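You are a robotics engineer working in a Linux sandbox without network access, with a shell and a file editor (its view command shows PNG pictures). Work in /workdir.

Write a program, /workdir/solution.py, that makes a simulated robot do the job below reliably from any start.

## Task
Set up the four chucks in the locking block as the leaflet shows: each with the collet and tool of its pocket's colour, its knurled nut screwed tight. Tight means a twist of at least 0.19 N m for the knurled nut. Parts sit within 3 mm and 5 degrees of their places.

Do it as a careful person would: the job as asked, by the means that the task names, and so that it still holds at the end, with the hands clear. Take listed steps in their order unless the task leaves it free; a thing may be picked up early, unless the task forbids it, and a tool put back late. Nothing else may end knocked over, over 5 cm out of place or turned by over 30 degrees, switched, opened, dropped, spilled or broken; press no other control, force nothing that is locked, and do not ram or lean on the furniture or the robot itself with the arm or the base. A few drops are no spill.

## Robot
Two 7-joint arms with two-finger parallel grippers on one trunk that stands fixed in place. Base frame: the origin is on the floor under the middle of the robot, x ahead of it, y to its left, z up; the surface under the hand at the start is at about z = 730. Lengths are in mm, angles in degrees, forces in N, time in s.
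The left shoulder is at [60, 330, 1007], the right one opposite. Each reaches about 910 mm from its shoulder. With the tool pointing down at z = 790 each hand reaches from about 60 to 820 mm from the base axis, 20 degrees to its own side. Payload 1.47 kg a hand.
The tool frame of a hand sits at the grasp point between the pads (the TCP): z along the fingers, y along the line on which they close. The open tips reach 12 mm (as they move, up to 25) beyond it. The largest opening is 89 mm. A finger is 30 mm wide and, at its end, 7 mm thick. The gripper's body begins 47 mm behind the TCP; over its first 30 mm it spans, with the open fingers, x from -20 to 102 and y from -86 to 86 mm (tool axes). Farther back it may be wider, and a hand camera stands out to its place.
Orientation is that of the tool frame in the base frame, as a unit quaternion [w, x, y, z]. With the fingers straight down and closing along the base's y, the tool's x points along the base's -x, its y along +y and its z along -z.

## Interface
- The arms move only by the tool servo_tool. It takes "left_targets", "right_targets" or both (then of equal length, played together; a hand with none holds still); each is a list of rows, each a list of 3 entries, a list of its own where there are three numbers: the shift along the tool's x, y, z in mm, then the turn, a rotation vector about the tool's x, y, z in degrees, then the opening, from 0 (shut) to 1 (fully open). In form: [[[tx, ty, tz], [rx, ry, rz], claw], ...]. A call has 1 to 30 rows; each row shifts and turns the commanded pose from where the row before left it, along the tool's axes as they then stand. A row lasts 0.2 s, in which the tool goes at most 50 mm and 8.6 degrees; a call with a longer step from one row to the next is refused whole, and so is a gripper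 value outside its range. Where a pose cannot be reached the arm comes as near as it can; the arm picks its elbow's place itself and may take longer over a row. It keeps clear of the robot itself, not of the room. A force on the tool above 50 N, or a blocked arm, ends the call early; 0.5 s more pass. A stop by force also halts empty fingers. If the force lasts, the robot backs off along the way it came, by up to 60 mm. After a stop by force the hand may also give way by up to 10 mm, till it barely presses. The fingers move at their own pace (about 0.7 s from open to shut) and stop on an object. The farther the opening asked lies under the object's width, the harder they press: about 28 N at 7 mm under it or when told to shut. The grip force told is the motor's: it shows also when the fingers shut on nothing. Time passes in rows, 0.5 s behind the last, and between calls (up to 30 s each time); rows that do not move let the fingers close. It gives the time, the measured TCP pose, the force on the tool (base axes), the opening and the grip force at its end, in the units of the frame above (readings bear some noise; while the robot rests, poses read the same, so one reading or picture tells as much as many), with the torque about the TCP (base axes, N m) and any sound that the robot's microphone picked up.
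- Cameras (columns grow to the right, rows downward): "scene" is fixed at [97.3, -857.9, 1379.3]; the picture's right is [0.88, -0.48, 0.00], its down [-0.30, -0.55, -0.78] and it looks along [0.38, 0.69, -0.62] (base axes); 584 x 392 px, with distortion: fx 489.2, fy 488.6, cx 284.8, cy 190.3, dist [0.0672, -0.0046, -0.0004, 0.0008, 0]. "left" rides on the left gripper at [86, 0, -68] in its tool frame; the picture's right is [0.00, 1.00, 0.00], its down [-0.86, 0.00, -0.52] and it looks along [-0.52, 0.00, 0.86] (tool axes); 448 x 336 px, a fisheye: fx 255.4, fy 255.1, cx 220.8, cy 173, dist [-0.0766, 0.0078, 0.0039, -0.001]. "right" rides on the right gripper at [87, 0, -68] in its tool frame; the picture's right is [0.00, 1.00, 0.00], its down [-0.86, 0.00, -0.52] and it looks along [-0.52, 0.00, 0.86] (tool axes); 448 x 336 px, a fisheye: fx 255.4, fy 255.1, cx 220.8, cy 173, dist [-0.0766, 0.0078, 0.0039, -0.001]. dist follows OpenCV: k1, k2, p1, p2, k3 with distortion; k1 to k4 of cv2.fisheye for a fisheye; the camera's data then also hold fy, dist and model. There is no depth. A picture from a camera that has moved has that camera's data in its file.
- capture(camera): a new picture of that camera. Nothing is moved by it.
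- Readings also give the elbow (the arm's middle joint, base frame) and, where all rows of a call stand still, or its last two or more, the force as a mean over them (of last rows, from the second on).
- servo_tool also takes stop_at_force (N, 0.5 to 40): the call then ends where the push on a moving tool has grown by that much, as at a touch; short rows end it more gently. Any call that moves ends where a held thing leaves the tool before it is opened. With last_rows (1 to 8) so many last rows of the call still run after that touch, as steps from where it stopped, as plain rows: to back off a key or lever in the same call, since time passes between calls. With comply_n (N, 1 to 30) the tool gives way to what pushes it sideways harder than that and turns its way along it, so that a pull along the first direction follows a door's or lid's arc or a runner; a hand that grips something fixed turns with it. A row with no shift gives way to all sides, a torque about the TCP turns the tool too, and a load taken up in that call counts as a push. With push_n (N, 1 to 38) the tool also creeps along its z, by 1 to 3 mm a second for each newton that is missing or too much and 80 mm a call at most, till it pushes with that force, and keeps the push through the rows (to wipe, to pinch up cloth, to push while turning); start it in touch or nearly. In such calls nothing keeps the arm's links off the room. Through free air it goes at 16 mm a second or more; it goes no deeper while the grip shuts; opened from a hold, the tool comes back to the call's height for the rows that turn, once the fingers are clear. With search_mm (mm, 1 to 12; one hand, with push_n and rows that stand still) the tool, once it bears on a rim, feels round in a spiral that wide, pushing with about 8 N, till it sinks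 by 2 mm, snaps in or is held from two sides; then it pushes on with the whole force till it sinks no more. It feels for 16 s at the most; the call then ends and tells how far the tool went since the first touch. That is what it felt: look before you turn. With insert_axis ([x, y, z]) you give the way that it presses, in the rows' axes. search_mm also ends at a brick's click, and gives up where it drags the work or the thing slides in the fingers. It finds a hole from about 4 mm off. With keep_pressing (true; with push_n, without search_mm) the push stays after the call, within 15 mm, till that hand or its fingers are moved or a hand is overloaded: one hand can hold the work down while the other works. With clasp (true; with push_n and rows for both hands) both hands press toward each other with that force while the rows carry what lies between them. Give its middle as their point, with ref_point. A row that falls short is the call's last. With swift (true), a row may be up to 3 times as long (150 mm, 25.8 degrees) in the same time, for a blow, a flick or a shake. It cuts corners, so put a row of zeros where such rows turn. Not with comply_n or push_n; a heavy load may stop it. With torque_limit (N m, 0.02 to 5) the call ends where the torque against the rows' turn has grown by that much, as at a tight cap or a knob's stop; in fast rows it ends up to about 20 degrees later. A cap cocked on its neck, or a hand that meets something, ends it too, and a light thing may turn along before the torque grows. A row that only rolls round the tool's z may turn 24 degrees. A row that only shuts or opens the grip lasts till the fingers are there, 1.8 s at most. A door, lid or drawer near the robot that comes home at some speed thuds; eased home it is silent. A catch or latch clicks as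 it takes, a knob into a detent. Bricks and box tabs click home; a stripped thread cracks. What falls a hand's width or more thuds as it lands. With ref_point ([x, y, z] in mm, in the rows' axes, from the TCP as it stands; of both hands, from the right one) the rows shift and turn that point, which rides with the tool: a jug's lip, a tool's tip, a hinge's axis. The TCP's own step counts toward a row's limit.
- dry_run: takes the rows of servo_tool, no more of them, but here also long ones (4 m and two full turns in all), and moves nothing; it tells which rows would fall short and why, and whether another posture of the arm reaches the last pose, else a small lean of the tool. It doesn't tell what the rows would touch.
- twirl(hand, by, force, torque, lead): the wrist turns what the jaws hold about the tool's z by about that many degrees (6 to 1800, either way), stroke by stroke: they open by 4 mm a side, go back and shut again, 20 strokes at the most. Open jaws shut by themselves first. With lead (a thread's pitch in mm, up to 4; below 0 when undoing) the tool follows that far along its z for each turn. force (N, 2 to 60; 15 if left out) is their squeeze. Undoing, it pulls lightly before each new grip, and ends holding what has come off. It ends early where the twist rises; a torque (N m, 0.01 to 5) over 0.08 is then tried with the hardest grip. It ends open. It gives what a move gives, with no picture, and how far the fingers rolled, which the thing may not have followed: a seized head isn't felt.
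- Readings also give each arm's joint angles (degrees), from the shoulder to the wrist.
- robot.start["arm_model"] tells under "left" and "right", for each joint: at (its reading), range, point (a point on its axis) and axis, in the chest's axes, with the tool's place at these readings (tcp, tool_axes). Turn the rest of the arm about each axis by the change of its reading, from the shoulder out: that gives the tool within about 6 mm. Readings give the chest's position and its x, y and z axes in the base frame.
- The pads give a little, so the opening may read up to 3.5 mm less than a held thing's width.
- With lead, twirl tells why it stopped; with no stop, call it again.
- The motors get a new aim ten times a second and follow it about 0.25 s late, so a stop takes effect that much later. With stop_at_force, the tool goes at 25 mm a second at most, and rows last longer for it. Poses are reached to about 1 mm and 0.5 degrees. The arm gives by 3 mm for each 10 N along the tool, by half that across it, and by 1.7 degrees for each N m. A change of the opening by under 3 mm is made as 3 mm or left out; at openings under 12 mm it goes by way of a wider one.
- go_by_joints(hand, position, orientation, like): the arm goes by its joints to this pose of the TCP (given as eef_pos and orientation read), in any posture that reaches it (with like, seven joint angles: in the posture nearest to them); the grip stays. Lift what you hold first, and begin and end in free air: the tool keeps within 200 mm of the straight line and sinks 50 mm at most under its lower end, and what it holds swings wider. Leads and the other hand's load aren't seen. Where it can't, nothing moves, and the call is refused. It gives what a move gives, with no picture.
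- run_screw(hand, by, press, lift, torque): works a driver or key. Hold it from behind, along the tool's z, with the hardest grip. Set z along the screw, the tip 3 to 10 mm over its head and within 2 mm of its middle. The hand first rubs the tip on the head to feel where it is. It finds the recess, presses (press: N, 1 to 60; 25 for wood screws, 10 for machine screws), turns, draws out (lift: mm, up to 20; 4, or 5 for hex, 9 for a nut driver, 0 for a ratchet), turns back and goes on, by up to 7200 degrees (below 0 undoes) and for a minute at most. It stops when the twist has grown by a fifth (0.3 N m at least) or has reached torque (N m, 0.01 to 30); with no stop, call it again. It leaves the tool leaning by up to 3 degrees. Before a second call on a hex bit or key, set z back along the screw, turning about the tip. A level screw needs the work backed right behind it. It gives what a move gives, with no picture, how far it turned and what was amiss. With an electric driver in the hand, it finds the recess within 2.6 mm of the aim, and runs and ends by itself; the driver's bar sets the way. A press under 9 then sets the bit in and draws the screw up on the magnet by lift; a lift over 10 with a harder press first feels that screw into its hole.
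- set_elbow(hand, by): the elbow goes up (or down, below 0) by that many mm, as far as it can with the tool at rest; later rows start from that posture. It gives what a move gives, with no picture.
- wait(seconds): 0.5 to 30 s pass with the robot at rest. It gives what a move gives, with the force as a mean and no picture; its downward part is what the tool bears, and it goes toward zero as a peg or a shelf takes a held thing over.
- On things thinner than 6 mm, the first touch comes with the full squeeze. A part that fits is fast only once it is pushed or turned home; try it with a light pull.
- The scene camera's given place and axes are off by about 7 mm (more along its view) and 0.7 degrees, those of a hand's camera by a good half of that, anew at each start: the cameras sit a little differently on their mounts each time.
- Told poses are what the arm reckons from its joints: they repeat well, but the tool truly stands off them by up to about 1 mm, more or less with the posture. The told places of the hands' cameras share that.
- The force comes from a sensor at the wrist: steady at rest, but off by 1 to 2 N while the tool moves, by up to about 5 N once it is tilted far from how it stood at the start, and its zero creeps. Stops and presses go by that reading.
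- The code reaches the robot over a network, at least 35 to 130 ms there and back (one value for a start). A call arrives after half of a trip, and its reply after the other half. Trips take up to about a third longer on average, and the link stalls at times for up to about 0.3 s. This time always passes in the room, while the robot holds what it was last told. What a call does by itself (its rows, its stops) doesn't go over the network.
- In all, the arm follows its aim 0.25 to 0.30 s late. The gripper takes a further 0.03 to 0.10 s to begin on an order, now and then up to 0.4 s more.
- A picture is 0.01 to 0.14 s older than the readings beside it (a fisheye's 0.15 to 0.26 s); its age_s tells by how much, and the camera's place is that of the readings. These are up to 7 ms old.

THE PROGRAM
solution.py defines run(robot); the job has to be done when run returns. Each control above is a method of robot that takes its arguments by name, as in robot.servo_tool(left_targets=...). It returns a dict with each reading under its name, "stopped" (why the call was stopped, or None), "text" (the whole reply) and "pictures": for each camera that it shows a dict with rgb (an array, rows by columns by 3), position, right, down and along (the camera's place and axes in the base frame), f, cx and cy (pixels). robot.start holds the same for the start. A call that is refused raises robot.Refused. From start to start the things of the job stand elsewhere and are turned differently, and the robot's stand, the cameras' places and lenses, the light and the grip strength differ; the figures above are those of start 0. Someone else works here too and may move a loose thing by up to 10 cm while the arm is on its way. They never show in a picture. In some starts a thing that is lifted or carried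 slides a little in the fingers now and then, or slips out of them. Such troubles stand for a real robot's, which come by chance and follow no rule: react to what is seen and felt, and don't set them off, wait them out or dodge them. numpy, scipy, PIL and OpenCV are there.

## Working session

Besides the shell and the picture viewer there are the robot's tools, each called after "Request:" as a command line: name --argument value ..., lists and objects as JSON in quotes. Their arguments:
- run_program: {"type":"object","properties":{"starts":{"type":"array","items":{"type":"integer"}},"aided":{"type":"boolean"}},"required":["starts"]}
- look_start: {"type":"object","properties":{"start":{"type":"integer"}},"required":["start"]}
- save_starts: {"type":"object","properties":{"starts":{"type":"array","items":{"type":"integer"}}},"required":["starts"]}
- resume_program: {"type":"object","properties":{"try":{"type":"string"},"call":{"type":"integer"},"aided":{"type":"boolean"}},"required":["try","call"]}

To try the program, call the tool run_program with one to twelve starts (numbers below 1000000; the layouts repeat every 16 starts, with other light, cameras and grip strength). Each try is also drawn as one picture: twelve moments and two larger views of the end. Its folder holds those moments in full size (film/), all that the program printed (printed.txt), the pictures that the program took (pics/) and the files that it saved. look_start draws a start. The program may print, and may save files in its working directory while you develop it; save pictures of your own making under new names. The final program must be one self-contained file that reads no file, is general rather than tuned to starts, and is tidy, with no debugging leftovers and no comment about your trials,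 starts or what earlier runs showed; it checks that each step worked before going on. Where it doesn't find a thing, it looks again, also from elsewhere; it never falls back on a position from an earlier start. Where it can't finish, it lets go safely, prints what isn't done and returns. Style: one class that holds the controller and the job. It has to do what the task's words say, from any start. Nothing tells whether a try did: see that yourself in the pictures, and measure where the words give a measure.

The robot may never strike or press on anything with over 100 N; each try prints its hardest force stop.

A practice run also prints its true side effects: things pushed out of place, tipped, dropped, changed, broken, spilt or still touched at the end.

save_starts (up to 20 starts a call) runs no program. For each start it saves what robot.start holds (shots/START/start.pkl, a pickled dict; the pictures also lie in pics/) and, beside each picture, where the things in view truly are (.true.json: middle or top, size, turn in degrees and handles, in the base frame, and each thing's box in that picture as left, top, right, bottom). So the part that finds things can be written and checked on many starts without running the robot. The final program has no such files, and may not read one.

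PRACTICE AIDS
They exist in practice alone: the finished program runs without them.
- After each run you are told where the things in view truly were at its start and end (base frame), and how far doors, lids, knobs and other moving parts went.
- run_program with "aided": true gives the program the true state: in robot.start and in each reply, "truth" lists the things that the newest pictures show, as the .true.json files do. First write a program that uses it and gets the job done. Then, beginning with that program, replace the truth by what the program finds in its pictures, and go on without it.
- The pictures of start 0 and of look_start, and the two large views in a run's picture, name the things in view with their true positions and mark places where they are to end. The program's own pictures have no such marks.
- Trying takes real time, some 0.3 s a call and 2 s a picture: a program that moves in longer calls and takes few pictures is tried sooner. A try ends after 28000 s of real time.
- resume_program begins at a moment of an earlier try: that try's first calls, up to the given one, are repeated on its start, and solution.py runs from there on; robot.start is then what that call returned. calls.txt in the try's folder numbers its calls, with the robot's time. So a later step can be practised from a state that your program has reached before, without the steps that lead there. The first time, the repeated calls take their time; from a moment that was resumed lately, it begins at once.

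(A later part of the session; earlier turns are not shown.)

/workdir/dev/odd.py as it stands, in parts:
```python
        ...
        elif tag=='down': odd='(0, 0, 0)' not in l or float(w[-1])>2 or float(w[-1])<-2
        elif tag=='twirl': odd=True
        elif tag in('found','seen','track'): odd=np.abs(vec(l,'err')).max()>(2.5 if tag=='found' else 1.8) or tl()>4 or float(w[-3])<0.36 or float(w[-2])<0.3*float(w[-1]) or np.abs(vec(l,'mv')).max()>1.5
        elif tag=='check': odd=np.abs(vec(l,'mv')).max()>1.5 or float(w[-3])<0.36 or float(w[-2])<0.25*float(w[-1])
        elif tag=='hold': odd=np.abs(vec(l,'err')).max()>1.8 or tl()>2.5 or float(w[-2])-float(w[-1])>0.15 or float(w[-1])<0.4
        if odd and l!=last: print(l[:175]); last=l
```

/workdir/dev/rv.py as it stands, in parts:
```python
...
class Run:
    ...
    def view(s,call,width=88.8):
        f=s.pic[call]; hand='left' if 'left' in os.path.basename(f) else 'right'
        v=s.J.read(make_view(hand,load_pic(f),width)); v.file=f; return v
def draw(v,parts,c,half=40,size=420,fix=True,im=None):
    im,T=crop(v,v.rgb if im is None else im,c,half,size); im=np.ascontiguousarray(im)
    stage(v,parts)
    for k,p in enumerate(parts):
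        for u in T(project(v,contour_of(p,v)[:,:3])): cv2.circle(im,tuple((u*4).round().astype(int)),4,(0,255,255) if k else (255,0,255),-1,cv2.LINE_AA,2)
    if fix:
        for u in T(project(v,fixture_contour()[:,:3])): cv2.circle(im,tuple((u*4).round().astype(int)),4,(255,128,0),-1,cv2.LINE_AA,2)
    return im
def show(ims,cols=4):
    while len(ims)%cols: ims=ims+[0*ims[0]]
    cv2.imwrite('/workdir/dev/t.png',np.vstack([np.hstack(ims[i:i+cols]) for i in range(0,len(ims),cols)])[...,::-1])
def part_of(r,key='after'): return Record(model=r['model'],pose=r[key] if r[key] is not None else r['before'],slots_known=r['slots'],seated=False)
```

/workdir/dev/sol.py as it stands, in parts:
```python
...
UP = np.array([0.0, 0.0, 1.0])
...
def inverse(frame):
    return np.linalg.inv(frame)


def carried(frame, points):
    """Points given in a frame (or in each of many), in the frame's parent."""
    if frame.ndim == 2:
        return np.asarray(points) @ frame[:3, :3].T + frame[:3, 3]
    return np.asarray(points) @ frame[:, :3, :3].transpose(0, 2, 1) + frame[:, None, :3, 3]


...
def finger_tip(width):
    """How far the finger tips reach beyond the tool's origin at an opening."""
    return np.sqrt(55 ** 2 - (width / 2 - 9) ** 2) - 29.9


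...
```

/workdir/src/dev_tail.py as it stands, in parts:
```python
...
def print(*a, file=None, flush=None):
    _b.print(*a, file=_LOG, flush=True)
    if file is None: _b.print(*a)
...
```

```bash
cd /workdir/dev; export OMP_NUM_THREADS=1; sed -i "s/elif tag=='twirl': odd=True/elif tag=='twirl': odd='rose' in l and float(w[-2])>200 or 'None' in l and float(w[-2])<900/; s/float(w\[-2\])<0.3\*float(w\[-1\]) or //; s/ or float(w\[-2\])<0.25\*float(w\[-1\])//; s/else 1.8) or tl/else 2.3) or tl/; s/max()>1.8 or tl()>2.5 or float(w\[-2\])-float(w\[-1\])>0.15 or float(w\[-1\])<0.4/max()>2.3 or tl()>2.5 or float(w[-2])-float(w[-1])>0.18 or float(w[-1])<0.35/" odd.py; python odd.py 020_start11 020_start7 020_start8 020_start12 | cut -c1-190 | head -170
```

```text
===== 020_start11
#65 t113 found chuck: [-38. 411. 34.] err [3.7 -0.2 0. ] tilt 3.3/0 spin -13.4 0.53 1222 1692
#65 t113 found chuck: [-16. 422. -1.] err [-3.1 1.7 -13.1] tilt 21.6/93 spin 76.7 0.38 182 698
#65 t113 found chuck: [-16. 380. -4.] err [-3.9 -40. -15.6] tilt 96.5/93 spin 67.7 0.46 1242 1862
#150 t259 found chuck: [-17. 363. -8.] err [-5.8 -58.1 -20.5] tilt 105.5/93 spin 83.5 0.45 409 546
#221 t369 plan chuck: at [-10.7 419.8 12. ] tilt 93 left cost 33 slant -30 open 52 -> [0. -112.5 6. ] True
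#228 t380 track chuck: mv [0.2 0.2 1.3] rot [0.5 0.8 0.2] err [0.2 -2.4 0.5] tilt 94.0/93 spin 74.3 0.68 2319 2774
#238 t394 hold chuck: mv [-15.6 -0.3 1.5] rot [-0.5 -41.2 -3. ] err [-0.4 -1.7 -0.1] tilt 51.3/51 spin -13.7 0.56 0.06
#243 t401 hold chuck: mv [-1.6 -0. -1.1] rot [44.9 -0.3 -170.9] err [-0.7 -0.3 -0.1] tilt 6.6/6 spin -4.3 0.69 0.26
 #281 STOP servo_tool: stopped in row 4 (left hand): the held thing left the tool; the commanded pose is now the measured one
Trouble: a move ended early: stopped in row 4 (left hand): the held thing left the tool; the commanded pose is now the measured one
#373 t572 plan yellow collet: at [-209.7 130.2 -0.5] tilt 83 right cost 43 slant 75 open 45 -> [0. 37.5 76. ] True
#393 t608 hold yellow collet: mv [0. 0. 0.] rot [-0. 0. -0.] err [0.5 -1.4 1.5] tilt 0.4/4 0.62 0.47
#396 t614 down yellow collet: (0, 0, 0) True 6.0
#400 t618 check yellow collet: mv [2.4 0.3 -0.7] rot [-0. -0.4 -0.1] err [0.1 -1. 2.8] tilt 0.4/0 0.54 93 114
#458 t695 hold yellow tool: mv [-0.3 -0. -1.2] rot [0. -1.3 0. ] err [2.6 -0.6 1.4] tilt 1.4/0 0.81 0.53
#491 t741 hold blue tool: mv [-0.2 -0.1 -1. ] rot [0.1 -1.4 -0. ] err [2. 0.6 0.7] tilt 1.4/0 0.74 0.48
#503 t759 check blue tool: mv [0. 0. 1.7] rot [0.2 0.2 0. ] err [0.2 -0.4 -1.6] tilt 0.3/0 0.41 162 253
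#542 t810 check red tool: mv [-0.3 0.1 1.6] rot [-0.2 0.2 -0.1] err [0.5 -0.4 -1.6] tilt 0.3/0 0.53 35 122
#609 t899 down nut: (0, 0, 0) True 4.2
#616 t906 down nut: (-1.5, 0, 0) True 0.1
#656 t958 down nut: (0, 0, 0) True 5.3
#662 t964 down nut: (-1.5, 0, 0) True 0.2
#717 t1038 plan nut: at [-202.1 -367. 6.7] tilt 25 left cost 25 slant 0 open 62 -> [0. 37.5 93. ] True
#720 t1048 refused left [3.7, 5.0, 8.7, 108.5, -15.8, 65.8, 48.6] [76.8, 38.3, 0.9, 83.1, -29.9, 56.9, 93.9]
#722 t1058 swept left [20.8, 14.8, 5.4] [-18.8, 0.9, 23.1, 0.2, -14.4, 6.2, 5.6] [76.8, 38.3, 0.9, 83.1, -29.9, 56.9, 93.9]
Trouble: the left arm falls short of its goal
#736 t1078 plan nut: at [-202.2 -367. 6.7] tilt 25 left cost 30 slant 0 open 62 -> [0. 37.5 93. ] True
#739 t1088 refused left [2.3, 5.1, 10.5, 108.4, -16.3, 65.7, -41.6] [76.8, 38.2, 1.0, 83.3, -29.8, 56.6, -86.5]
#741 t1097 swept left [19.3, 10.4, 4.9] [-24.3, 3.8, 31.9, -1.4, -20.7, 9.5, 11.2] [76.8, 38.2, 1.0, 83.3, -29.8, 56.6, -86.5]
Trouble: the left arm falls short of its goal
#756 t1120 plan nut: at [-202.1 -367. 6.7] tilt 25 left cost 40 slant 0 open 62 -> [0. 37.5 93. ] True
#759 t1129 refused left [11.1, 8.5, 0.8, 107.7, -15.7, 63.1, 26.4] [76.9, 44.2, -0.1, 83.2, -31.2, 51.0, 51.1]
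#761 t1139 swept left [36.0, 21.0, 8.7] [-15.5, -0.5, 16.4, 0.4, -11.8, 5.3, 5.0] [76.9, 44.2, -0.1, 83.2, -31.2, 51.0, 51.1]
Trouble: the left arm falls short of its goal
#775 t1160 plan nut: at [-202.1 -367. 6.6] tilt 25 left cost 44 slant 15 open 62 -> [0. 37.5 93. ] True
#800 t1201 down nut: (0, 0, 0) True 4.9
#802 t1202 hold nut: mv [-0. 0. -0.] rot [0. -0. 0.] err [-0.2 -0.5 -0.2] tilt 0.1/3 0.47 0.42
#807 t1209 down nut: (-1.5, 0, 0) True -0.1
#838 t1406 twirl nut: the twist at the wrist rose to the torque asked for 1038.0 127.2
#859 t1598 twirl nut: the twist at the wrist rose to the torque asked for 1064.0 126.4
All four chucks are set up and their nuts are tight.
real 1223 s
===== 020_start7
#335 t494 plan red collet: at [-211.3 339.9 -0.7] tilt 83 left cost 37 slant -75 open 45 -> [0. 112.5 76. ] True
#348 t517 hold red collet: mv [-1. -0.1 -1.6] rot [-0.1 -11.8 -0.9] err [-2.4 -2.1 -1.3] tilt 69.2/82 0.56 0.34
#353 t523 hold red collet: mv [2.3 -0.1 1.9] rot [0. 14.8 -0.1] err [-0.1 -0.7 -0.2] tilt 14.9/13 0.74 0.18
#394 t582 shift yellow tool: [0.4 -1.4 0. ]
#422 t622 hold blue tool: mv [-0.2 0.1 -0.8] rot [0. -1.5 0. ] err [1.1 1.3 0.6] tilt 1.5/0 0.78 0.54
#433 t634 down blue tool: (0, 0, 0) True 32.0
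#440 t646 down blue tool: (-1.5, 0, 0) True 0.9
#467 t676 hold red tool: mv [1.4 0.3 -3.5] rot [-0.1 -0.8 -0.6] err [2.2 0.6 4.6] tilt 0.9/0 0.71 0.43
#471 t682 hold red tool: mv [0. 0.1 0. ] rot [-0. -0. -0.] err [1.8 1.1 4.8] tilt 0.1/1 0.65 0.71
#481 t697 down red tool: (0, 0, 0) True 3.9
#510 t730 shift green tool: [0.6 -1.1 0. ]
#548 t780 shift nut: [1.1 -1.1 0. ]
#553 t789 down nut: (0, 0, 0) True 4.9
#561 t797 down nut: (-1.5, 0, 0) True -0.0
#585 t826 hold nut: mv [-0.2 0.2 -0.2] rot [-0.1 0. -0. ] err [1.5 0.7 0.5] tilt 0.1/0 0.47 0.32
All four chucks are set up and their nuts are tight.
real 1088 s
===== 020_start8
#85 t174 hold chuck: mv [0.8 0.4 0.7] rot [-0.3 0. -0.1] err [-1.3 0.2 0.6] tilt 0.2/0 spin 0.9 0.66 0.31
#151 t258 plan chuck: at [-75.2 164.8 21.1] tilt 74 left cost 30 slant 30 open 41 -> [0. -112.5 6. ] True
#166 t282 hold chuck: mv [17.3 0.3 4.7] rot [3.8 43.8 -29.2] err [-1.2 1.6 0.1] tilt 29.3/29 spin -8.4 0.57 0.15
#184 t314 down chuck: (0, 0, 0) True 22.0
#186 t315 hold chuck: mv [0.5 -0.3 -0. ] rot [-5.6 -0.1 -20.7] err [-0.1 8.7 1. ] tilt 2.3/15 spin -27.1 0.33 0.22
#193 t326 down chuck: (0, 0, 3) False 21.8
#200 t336 down chuck: (0, 0, -3) False 21.8
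#207 t347 down chuck: (0, 0, 6) False 21.8
#214 t357 down chuck: (0, 0, -6) False 21.8
#221 t367 down chuck: (0, 0, 9) False 18.1
#228 t377 down chuck: (0, 0, -9) False 17.9
#231 t379 hold chuck: mv [-5.4 0.2 2.8] rot [-24.9 -2. -162.7] err [0.9 0.5 0.1] tilt 13.2/14 spin -43.2 0.47 0.20
#237 t391 hold chuck: mv [-2.3 -0.1 0.2] rot [0.1 -4. -41.8] err [-0.4 0.6 0.4] tilt 4.6/5 spin -0.1 0.69 0.26
#256 t423 down chuck: (0, 0, 0) False 47.8
#263 t437 down chuck: (0, 0, 3) False -2.3
#267 t440 check chuck: mv [-0.3 0.3 -6.3] rot [0.1 0.3 -0.2] err [-0.8 -0.7 1.1] tilt 0.3/0 spin -47.7 0.51 302 1530
#287 t469 hold chuck: mv [0.2 -0.1 0.2] rot [-0.1 -0. -0. ] err [-0.5 -1.4 -0.4] tilt 0.4/0 spin -67.1 0.56 0.36
#296 t485 down chuck: (0, 0, 0) True 5.9
#304 t493 down chuck: (0, 0, 3) True 5.8
#308 t498 down chuck: (0, 0, -3) True 5.9
#316 t506 down chuck: (0, 0, 6) True 5.7
#324 t515 down chuck: (0, 0, -6) True 6.1
#329 t521 down chuck: (0, 0, 9) True 6.1
#334 t528 down chuck: (0, 0, -9) True 5.9
#338 t531 check chuck: mv [-0.3 0.5 -6.8] rot [0.2 0.3 0. ] err [0.5 -1.1 0.6] tilt 0.4/0 spin -52.1 0.56 660 1530
#358 t555 hold chuck: mv [2. -0.2 -0.4] rot [-1.7 0.9 -131.1] err [-0.2 -0.5 0.7] tilt 1.6/2 spin 63.7 0.59 0.25
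#370 t572 down chuck: (0, 0, 0) True 6.2
#377 t579 down chuck: (0, 0, 3) True 6.4
#383 t586 down chuck: (0, 0, -3) True 6.4
#387 t591 down chuck: (0, 0, 6) True 6.5
#392 t597 down chuck: (0, 0, -6) True 6.5
#396 t602 down chuck: (0, 0, 9) True 6.5
#401 t608 down chuck: (0, 0, -9) True 6.6
#405 t612 check chuck: mv [-0.9 -0. -6.8] rot [0.3 0.4 -0.1] err [-0.5 0.1 0.7] tilt 0.5/0 spin 74.1 0.52 286 1565
#429 t645 hold chuck: mv [1.4 0.3 0.2] rot [0.1 1.1 -0.2] err [-0.3 0.4 0.8] tilt 0.5/0 spin 77.8 0.56 0.31
#437 t658 down chuck: (0, 0, 0) True 5.5
#447 t668 down chuck: (0, 0, 3) True 5.6
#455 t676 down chuck: (0, 0, -3) True 5.5
#460 t682 down chuck: (0, 0, 6) True 5.5
#465 t689 down chuck: (0, 0, -6) True 5.5
#470 t695 down chuck: (0, 0, 9) True 5.3
#478 t704 down chuck: (0, 0, -9) True 5.3
#482 t707 check chuck: mv [-0.6 0.3 -5.6] rot [0.3 0.7 -0.1] err [-0.1 0.2 0.4] tilt 0.8/0 spin 88.2 0.56 242 1565
#505 t742 hold chuck: mv [1.6 0.3 0.2] rot [-0.6 2.3 -49. ] err [-0.7 -0.4 1. ] tilt 2.2/2 spin -56.6 0.63 0.25
#514 t757 down chuck: (0, 0, 0) True 5.7
#520 t764 down chuck: (0, 0, 3) True 5.6
#525 t770 down chuck: (0, 0, -3) True 5.8
#533 t778 down chuck: (0, 0, 6) True 5.6
#539 t786 down chuck: (0, 0, -6) True 5.6
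#544 t792 down chuck: (0, 0, 9) True 5.7
#549 t798 down chuck: (0, 0, -9) True 5.8
#553 t802 check chuck: mv [-0.3 0.3 -5.5] rot [0.4 0.2 -0.1] err [-0.2 0.1 0.3] tilt 0.4/0 spin -47.9 0.53 263 1565
#573 t832 hold chuck: mv [0.2 -0.2 0.1] rot [0. -0. -0.1] err [0.3 -1. -0. ] tilt 0.1/0 spin -60.5 0.50 0.33
#587 t852 down chuck: (0, 0, 0) True 5.8
#593 t859 down chuck: (0, 0, 3) True 5.5
#598 t865 down chuck: (0, 0, -3) True 5.8
#602 t870 down chuck: (0, 0, 6) True 5.6
#610 t879 down chuck: (0, 0, -6) True 5.8
#615 t885 down chuck: (0, 0, 9) True 5.7
#619 t891 down chuck: (0, 0, -9) True 5.8
#623 t894 check chuck: mv [-0.1 0.3 -6.8] rot [0.5 -0.1 -0.2] err [-0.4 -0.6 0.6] tilt 0.5/0 spin -50.8 0.51 343 1530
#657 t938 shift chuck: [1.2 -0. 0. ]
#661 t946 down chuck: (0, 0, 0) True 5.4
#667 t953 down chuck: (0, 0, 3) True 5.1
#671 t958 down chuck: (0, 0, -3) True 5.2
#675 t964 down chuck: (0, 0, 6) True 4.9
#679 t968 down chuck: (0, 0, -6) True 5.0
#684 t975 down chuck: (0, 0, 9) True 4.9
#688 t980 down chuck: (0, 0, -9) True 4.9
#692 t984 check chuck: mv [-0.1 -0.2 -6.3] rot [0.3 -0.1 0.1] err [-0.4 -0.6 0.1] tilt 0.3/0 spin -48.2 0.50 250 1530
#737 t1046 down chuck: (0, 0, 0) True 5.3
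#745 t1055 down chuck: (0, 0, 3) True 5.4
#752 t1062 down chuck: (0, 0, -3) True 5.2
#756 t1068 down chuck: (0, 0, 6) True 5.5
#760 t1073 down chuck: (0, 0, -6) True 5.4
#765 t1079 down chuck: (0, 0, 9) True 5.4
#771 t1086 down chuck: (0, 0, -9) True 5.2
#775 t1090 check chuck: mv [-0. 0.7 -5.9] rot [0.2 0.3 0.3] err [-1. 0.5 0.7] tilt 0.3/0 spin -46.2 0.52 681 1565
#796 t1124 hold chuck: mv [1.6 0.2 0.5] rot [0.2 1.2 -0.4] err [-0. -0.3 1.1] tilt 1.1/1 spin -60.9 0.57 0.14
#804 t1137 down chuck: (0, 0, 0) True 5.7
#814 t1148 down chuck: (0, 0, 3) True 5.7
#818 t1153 down chuck: (0, 0, -3) True 5.7
#823 t1158 down chuck: (0, 0, 6) True 5.6
#827 t1164 down chuck: (0, 0, -6) True 5.4
#835 t1173 down chuck: (0, 0, 9) True 5.7
#839 t1178 down chuck: (0, 0, -9) True 5.5
#843 t1182 check chuck: mv [-0.6 0.1 -6. ] rot [0.3 0.3 -0. ] err [0.1 0.3 0.8] tilt 0.4/0 spin -51.9 0.51 719 1565
#865 t1214 hold chuck: mv [2.2 -0.1 -0.6] rot [-0.3 0.6 -0.2] err [-0.4 -0.8 -0.5] tilt 0.4/1 spin 0.2 0.65 0.25
#870 t1220 shift chuck: [1.3 -0. 0. ]
#892 t1254 plan chuck: at [179.2 487.1 9.3] tilt 74 left cost 26 slant 30 open 52 -> [0. -37.5 6. ] True
#903 t1272 hold chuck: mv [16.7 0.3 3.8] rot [24.8 6.1 -167.7] err [0.3 0.8 0.6] tilt 29.7/30 spin -2.2 0.65 0.08
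#915 t1292 down chuck: (0, 0, 0) True 5.4
#925 t1309 down chuck: (0, 0, 3) True 4.7
#933 t1319 down chuck: (0, 0, -3) False 5.2
#941 t1327 down chuck: (0, 0, 6) False 0.3
#966 t1359 hold green collet: mv [0.7 0.2 1.3] rot [0.1 0.7 -0. ] err [-1. 0.3 -0.6] tilt 0.6/0 0.52 0.18
#1005 t1409 hold red collet: mv [1. 0.3 0.4] rot [0. 0.3 0. ] err [-1. 0.5 0.8] tilt 0.2/0 0.72 0.37
#1073 t1500 hold yellow collet: mv [0.1 -0.2 1. ] rot [0. 0.4 0. ] err [-1.2 -1.8 -1.1] tilt 0.2/0 0.60 0.39
#1109 t1545 shift yellow tool: [1.1 0.5 0. ]
#1287 t1782 shift nut: [1.1 -0.5 0. ]
#1403 t2178 twirl nut: the twist at the wrist rose to the torque asked for 1060.0 126.6
#1414 t2266 twirl nut: the twist at the wrist rose to the torque asked for 1048.0 126.4
All four chucks are set up and their nuts are tight.
real 1707 s
===== 020_start12
#128 t232 hold chuck: mv [-0.5 -0.4 -0.7] rot [0.5 -0.1 0.1] err [1.2 -0.9 2.2] tilt 0.7/1 spin -0.2 0.63 0.42
 #130 STOP go_by_joints: stopped (left hand): the held thing left the tool; the commanded pose is now the measured one
Trouble: a move ended early: stopped (left hand): the held thing left the tool; the commanded pose is now the measured one
```

```bash
cd /workdir/runs; f(){ grep -v "cross\|swept\|==" $1/log.txt | awk -v a=$2 -v b=$3 '{n=substr($1,2)+0; if(n>=a && n<=b) print}' | sed 's/  */ /g; s/\[ /[/g' | cut -c1-160; echo; }; f 020_start12 110 215; f 020_start11 262 300; f 020_start8 151 186; sed -n 126,131p 020_start12/calls.txt;  sed -n 158,163p 020_start12/calls.txt; ls 020_start12/film
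```

```text
#117 t218 seen chuck: [95. 160. 46.] err [1.1 -0.6 1.1] tilt 0.0/0 spin 0.8 0.75 920 1575
#117 t218 plan chuck: at [95. 160. 46.4] tilt 0 left cost 3 slant 0 open 52 -> [0. 37.5 6. ] True
#121 t224 track chuck: mv [0. -0. 0.] rot [0. 0. 0.5] err [1.1 -0.6 1.1] tilt 0.0/0 spin -0.5 0.64 1133 1729
#124 t228 track chuck: mv [-0.1 -0. 0. ] rot [-0. -0. -0.4] err [1. -0.5 1. ] tilt 0.0/0 spin -0.1 0.60 1124 2027
#125 t230 shut chuck: w 30.9 g 28
#128 t232 hold chuck: mv [-0.5 -0.4 -0.7] rot [0.5 -0.1 0.1] err [1.2 -0.9 2.2] tilt 0.7/1 spin -0.2 0.63 0.42
 #130 STOP go_by_joints: stopped (left hand): the held thing left the tool; the commanded pose is now the measured one
#143 t254 found chuck: [66. 96. 21.] err [1.3 0.1 1.1] tilt 73.6/74 spin -79.1 0.62 2118 2457
#143 t254 found blue collet: [90. 27. 17.] err [0.9 -0.5 0.9] tilt 0.0/0 0.74 345 494
#149 t264 seen chuck: [-80. 145. 46.] err [0.8 -0.5 0.9] tilt 0.0/0 spin 0.4 0.75 906 1779
#149 t264 plan chuck: at [-80.3 145.3 46.3] tilt 0 left cost 4 slant 0 open 52 -> [0. 37.5 6. ] True
#153 t270 track chuck: mv [0.2 0.2 0. ] rot [-0. 0. 0.5] err [1. -0.6 0.9] tilt 0.0/0 spin -0.2 0.61 1000 1729
#156 t274 track chuck: mv [0.1 0.3 -0. ] rot [-0. 0. -0.2] err [1.3 -0.8 1. ] tilt 0.0/0 spin -0.0 0.60 917 2017
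#157 t276 shut chuck: w 30.9 g 28
#160 t278 hold chuck: mv [-0. -0.3 0. ] rot [0.6 -0. -0.1] err [1.5 -0.7 1.4] tilt 0.3/0 spin 0.1 0.69 0.69
 #162 STOP go_by_joints: stopped (left hand): the held thing left the tool; the commanded pose is now the measured one
#177 t305 found chuck: [-8. 46. 72.] err [0.3 0.5 0.3] tilt 86.4/86 spin -83.2 0.66 1308 2769
#186 t323 seen chuck: [-125. 369. 46.] err [1. -0.5 0.7] tilt 0.0/0 spin 0.9 0.74 1062 1729
#186 t323 plan chuck: at [-124.7 369.4 46.1] tilt 0 left cost 5 slant 0 open 52 -> [0. 112.5 6. ] True
#190 t327 track chuck: mv [-0.1 -0.1 0. ] rot [0. -0. 0.3] err [0.9 -0.5 0.7] tilt 0.0/0 spin -0.7 0.66 1144 1729
#193 t331 track chuck: mv [0.2 0.4 -0. ] rot [-0. 0. -0.2] err [1.4 -0.4 0.7] tilt 0.0/0 spin -0.5 0.62 1415 2027
#195 t334 shut chuck: w 32.0 g 28
#198 t336 hold chuck: mv [0.1 -0.1 0.1] rot [0.1 -0. -0.1] err [1.3 -0.7 1.1] tilt 0.7/1 spin -0.5 0.73 0.73
#203 t345 hold chuck: mv [0.2 -0.1 2.4] rot [0.1 0.1 -2.6] err [1. -0.8 1.6] tilt 0.2/0 spin -1.3 0.72 0.23
#203 t345 shift chuck: [-0.5 0.2 0. ]
#207 t355 down chuck: (0, 0, 0) False 0.3
#211 t359 check chuck: mv [0. -0.1 0.1] rot [-0. 0.2 -0.2] err [0.7 0. 0.8] tilt 0.2/0 spin -1.7 0.71 403 1555

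#269 t435 seen green collet: [-108. 109. 17.] err [-0. -0.6 -0.2] tilt 0.0/0 0.84 428 614
#269 t435 plan green collet: at [-108.3 109.5 17.1] tilt 0 left cost 3 slant 0 open 45 -> [0. -37.5 76. ] True
#273 t441 track green collet: mv [-0.2 0.3 -0. ] rot [0. 0. -0.] err [-0.4 -0.6 -0.2] tilt 0.0/0 0.70 431 657
#276 t444 track green collet: mv [-0.2 -0.1 0. ] rot [-0. -0. -0.] err [-0.4 -0.3 -0.2] tilt 0.0/0 0.70 445 716
#277 t446 shut green collet: w 23.0 g 28
#280 t448 hold green collet: mv [-0.1 -0.3 -0.1] rot [-0.1 0. 0. ] err [0.3 -1.2 0.1] tilt 0.2/0 0.75 0.71
 #281 STOP servo_tool: stopped in row 4 (left hand): the held thing left the tool; the commanded pose is now the measured one
#294 t470 found green collet: [-108. 109. 17.] err [0.2 -1.1 -0.1] tilt 0.0/0 0.80 439 591
#300 t478 seen red collet: [-183. 13. 17.] err [0.1 -0.6 -0.1] tilt 0.0/0 0.82 531 662
#300 t478 plan red collet: at [-183.2 13.5 17.2] tilt 0 left cost 3 slant 0 open 45 -> [0. 112.5 76. ] True

#151 t258 found chuck: [-75. 165. 21.] err [-0.8 0.4 0.6] tilt 73.8/74 spin -67.2 0.58 2204 2644
#151 t258 plan chuck: at [-75.2 164.8 21.1] tilt 74 left cost 30 slant 30 open 41 -> [0. -112.5 6. ] True
#157 t271 track chuck: mv [0.3 0.5 -1.1] rot [0.6 1.4 0.2] err [-1.4 -0.6 0.9] tilt 72.5/74 spin -63.8 0.46 508 1167
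#161 t276 track chuck: mv [-0.4 0.1 0.6] rot [-0.7 -1.7 -0. ] err [-1.5 0.2 1.1] tilt 74.1/74 spin -63.8 0.37 457 1114
#163 t278 shut chuck: w 31.9 g 28
#166 t282 hold chuck: mv [17.3 0.3 4.7] rot [3.8 43.8 -29.2] err [-1.2 1.6 0.1] tilt 29.3/29 spin -8.4 0.57 0.15
#171 t289 hold chuck: mv [0.3 0. -0.1] rot [-34. -0.2 -127.8] err [0.3 1.2 -0.1] tilt 0.4/1 spin -47.7 0.62 0.50
#171 t289 shift chuck: [-0.5 0.5 0. ]
#184 t314 down chuck: (0, 0, 0) True 22.0
#186 t315 hold chuck: mv [0.5 -0.3 -0. ] rot [-5.6 -0.1 -20.7] err [-0.1 8.7 1. ] tilt 2.3/15 spin -27.1 0.33 0.22

126 231.0 s servo_tool
127 232.1 s wait
128 232.2 s capture
129 234.6 s servo_tool
130 235.8 s go_by_joints
131 237.1 s go_by_joints
158 276.9 s servo_tool
159 278.0 s wait
160 278.1 s capture
161 280.1 s servo_tool
162 282.2 s go_by_joints
163 285.0 s go_by_joints
00_0s.png
01_39s.png
02_91s.png
03_160s.png
04_249s.png
05_351s.png
06_544s.png
07_747s.png
08_921s.png
09_1077s.png
10_1338s.png
11_1568s.png
```

View /workdir/runs/020_start12/film.png

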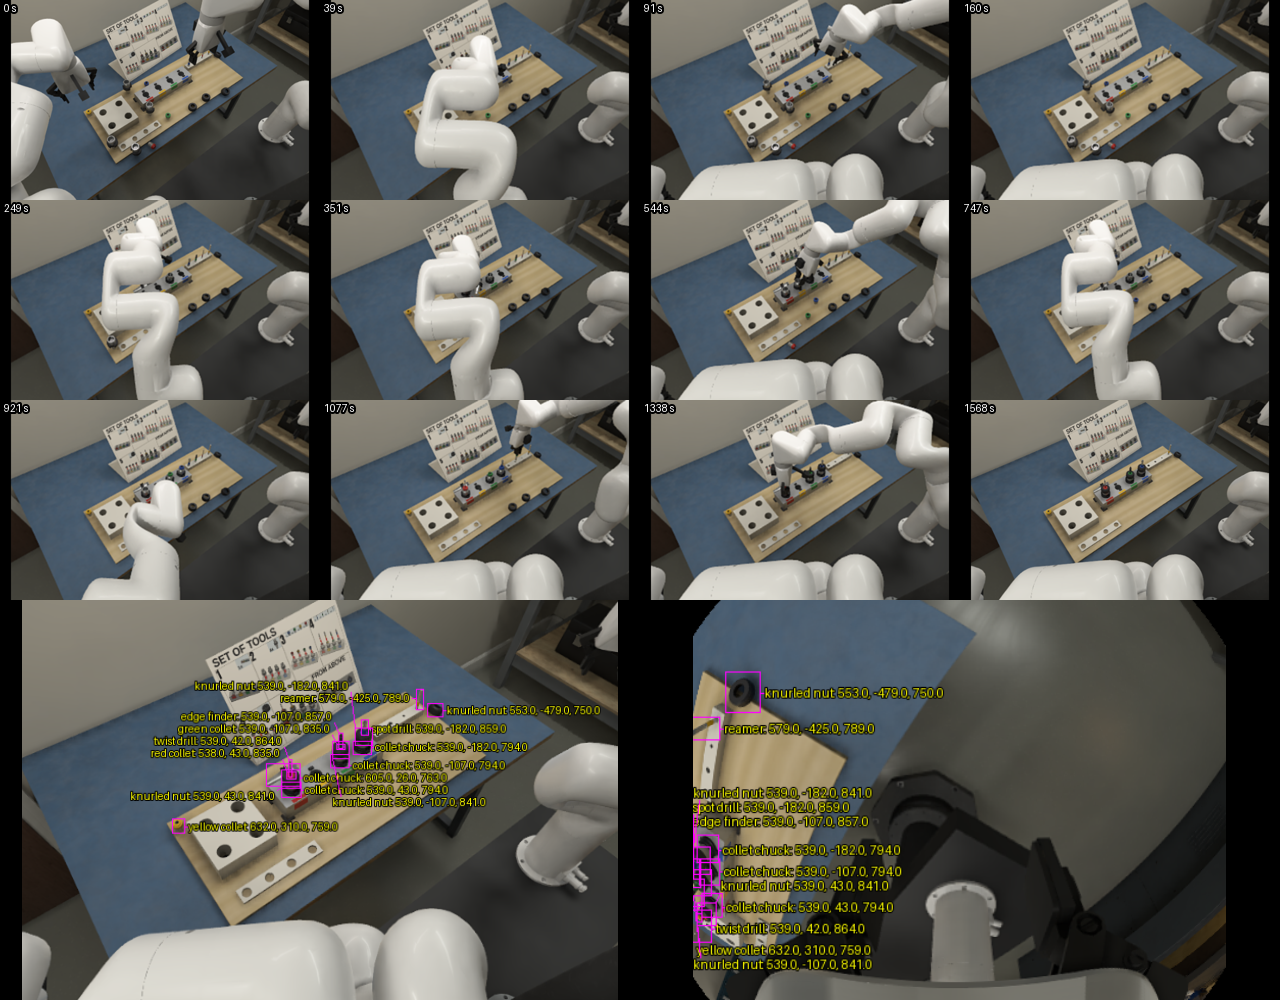

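```bash
cd /workdir/runs; for d in 017_start* 018_start* 020_start*; do echo -n "$d: "; grep "shut" $d/log.txt | awk '{printf "%s%s:%s ", substr($4,1,2), ($5=="collet:"?"c":($5=="tool:"?"t":"")), $(NF-2)}'; echo; done; cd ../dev; export OMP_NUM_THREADS=1; cat > w3.py <<'E'
from rv import *
R=Run('020_start12')
ims=[]
for r in R.rec:
    if r['tag']=='hold' and r['pic'][0] in (128,160,198,203):
        v=R.view(r['pic'][0],r['width']); p=part_of(r); print(r['pic'], (inverse(v.tool)@p.pose)[:3,3], finger_tip(32))
        ims.append(draw(v,[p],carried(p.pose,70*UP),half=45,size=330,fix=False))
R=Run('020_start8')
for r in R.rec:
    if r['pic'][0] in (166,171,186,231) and r['tag']=='hold' or r['tag']=='seen' and 270<r['pic'][0]<420 or r['tag']=='track' and 270<r['pic'][0]<290:
        v=R.view(r['pic'][0],r['width']); p=part_of(r); print(r['pic'],r['tag'])
        ims.append(draw(v,[p],carried(p.pose,60*UP),half=55,size=330,fix=False))
show(ims[:12])
E
python w3.py
```

```text
017_start0: ch:31.3 ch:31.9 ch:31.9 ch:30.9 rec:24.8 yec:24.8 grc:23.1 blc:24.8 yet:7.6 blt:11.5 ret:6.1 grt:10.1 nu:42.0 nu:42.0 nu:40.7 nu:42.0 nu:40.7 nu:40.7 nu:40.7 nu:42.0 nu:40.7 
017_start1: ch:30.8 ch:30.8 ch:30.8 ch:31.8 grc:24.1 blc:24.8 rec:24.1 blt:11.5 ret:5.9 grt:10.1 nu:40.2 nu:41.3 nu:41.6 
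017_start2: ch:32.0 ch:32.0 ch:30.8 ch:31.3 blc:24.8 yec:24.8 grc:24.8 grc:24.8 grc:24.4 grc:23.2 grc:23.2 yet:8.1 blt:11.5 blt:12.0 grt:9.7 nu:40.7 nu:42.1 nu:41.2 
017_start3: ch:30.8 ch:30.8 blc:24.8 yec:23.2 yet:7.6 blt:12.0 nu:42.0 nu:41.6 
018_start1: ch:30.8 ch:30.8 ch:30.8 ch:31.8 ch:31.8 rec:24.5 grc:24.1 blc:24.8 yec:24.5 yet:8.0 blt:11.5 ret:5.9 grt:10.1 nu:41.3 nu:41.6 nu:40.9 nu:41.6 
018_start11: 
018_start2: ch:32.0 ch:32.0 ch:30.8 ch:31.3 rec:24.8 blc:23.9 yec:24.8 grc:24.8 yet:8.1 blt:11.5 grt:9.7 ret:6.0 nu:40.7 nu:41.2 nu:41.2 nu:41.2 
018_start3: ch:30.8 ch:30.8 ch:32.0 ch:31.6 ch:31.6 ch:32.0 rec:24.8 yec:24.0 blc:24.8 grc:23.2 yet:7.6 blt:12.0 ret:6.0 grt:10.0 nu:41.6 nu:41.2 nu:41.2 nu:41.6 nu:41.6 
020_start11: ch:30.8 ch:30.8 ch:30.8 ch:31.2 grc:23.0 rec:25.0 blc:23.0 yec:23.0 grc:25.0 yet:7.4 blt:12.1 ret:5.9 grt:9.8 nu:41.0 nu:41.7 nu:41.7 nu:42.1 
020_start12: ch:30.9 ch:30.9 ch:30.9 ch:32.0 blc:24.8 ch:31.3 ch:30.9 grc:24.8 blc:24.8 rec:23.1 blt:11.6 ret:6.1 grt:9.9 nu:42.2 nu:42.2 nu:42.2 
020_start7: ch:30.8 ch:32.0 ch:31.2 ch:31.2 yec:23.1 grc:23.1 blc:24.8 rec:23.1 yet:8.1 blt:11.6 ret:6.0 grt:9.6 nu:40.8 nu:40.8 nu:41.2 nu:41.6 
020_start8: ch:30.8 ch:31.9 ch:31.9 ch:31.6 ch:31.6 ch:31.9 ch:31.9 ch:30.8 ch:31.9 ch:31.6 ch:31.9 ch:31.2 ch:31.2 grc:24.4 rec:24.4 blc:24.4 yec:24.8 yet:7.9 blt:11.5 grt:9.6 ret:6.0 nu:41.2 nu:40.8 nu:40.8 nu:42.0 
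(128, 'left') [-2.08 -0.85 93.77] 24.652726787943422
(160, 'left') [ 0.1 -0.9 94.1] 24.652726787943422
(198, 'left') [-0.18 -0.2  93.63] 24.652726787943422
(203, 'left') [ 0.14 -0.39 96.03] 24.652726787943422
(166, 'left') hold
(171, 'left') hold
(186, 'left') hold
(231, 'left') hold
(276, 'right') seen
(280, 'right') track
(283, 'right') track
(347, 'right') seen
(414, 'right') seen
```

View /workdir/dev/t.png

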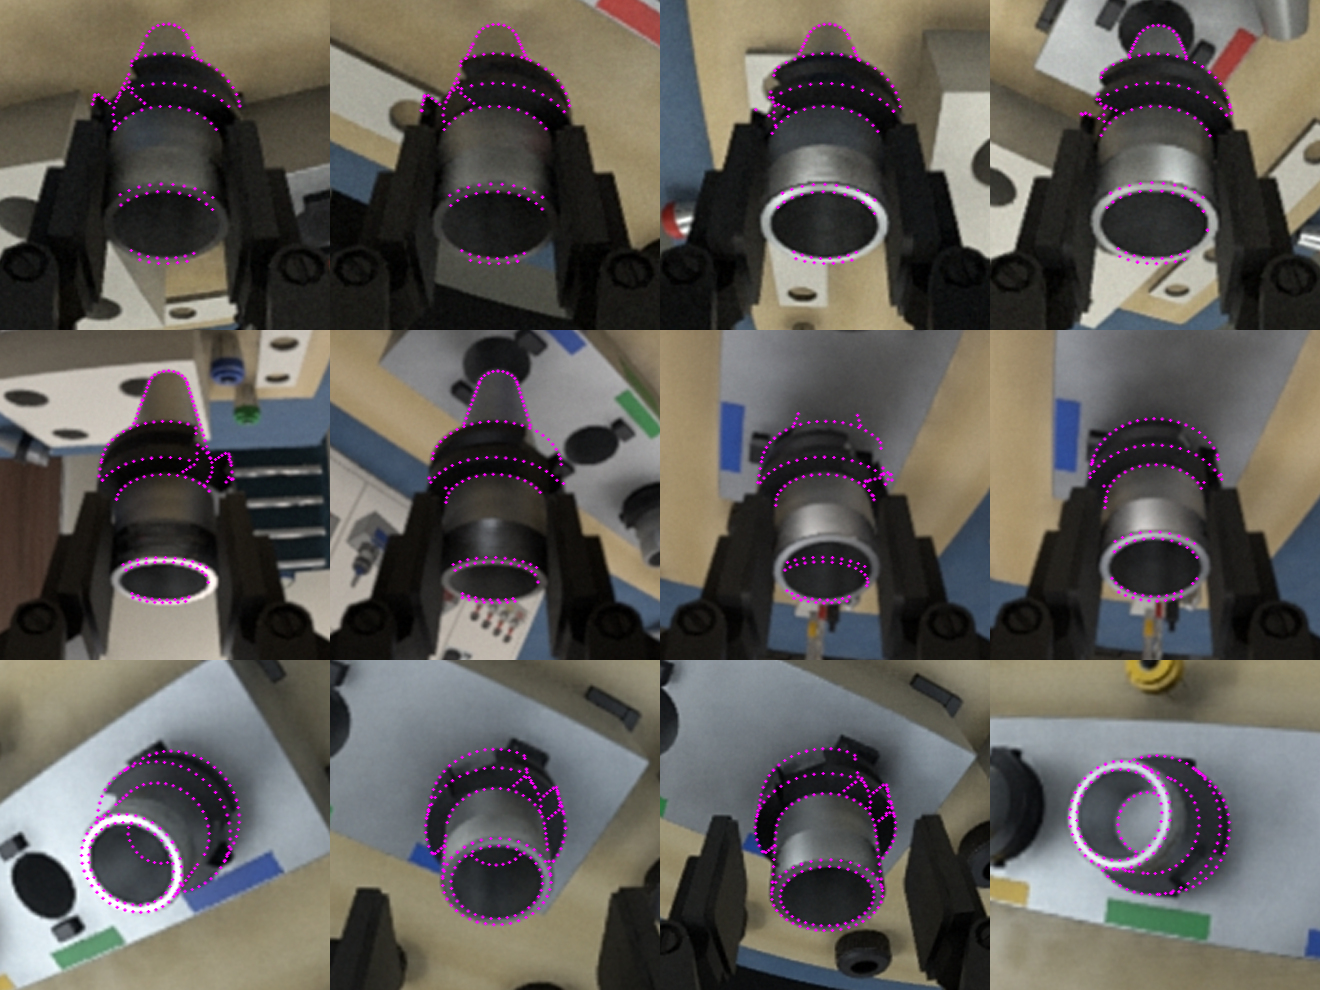

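```bash
cd /workdir; ls; wc -l src/*.py; cat src/make.sh 2>/dev/null || cat make.sh
```

```text
dev
pics
runs
shots
solution.py
src
src_v1
start0
    82 src/dev_tail.py
   103 src/s0_head.py
   201 src/s1_geom.py
   263 src/s2_see.py
   179 src/s3_fine.py
   139 src/s3_plan.py
   214 src/s4_class.py
   243 src/s5_move.py
   467 src/s6_job.py
  1891 total
#!/bin/bash
# make.sh: build dev/sol.py;  make.sh dev: solution.py with logging;  make.sh go: clean solution.py
cd /workdir/src && cat s[0-9]*.py > /workdir/dev/sol.py && python -m py_compile /workdir/dev/sol.py || exit 1
if [ "$1" = go ]; then grep -v 'self\.log(\|self\.checkpoint(' /workdir/dev/sol.py > /workdir/solution.py; fi
if [ "$1" = dev ]; then cat /workdir/dev/sol.py dev_tail.py > /workdir/solution.py; fi
```

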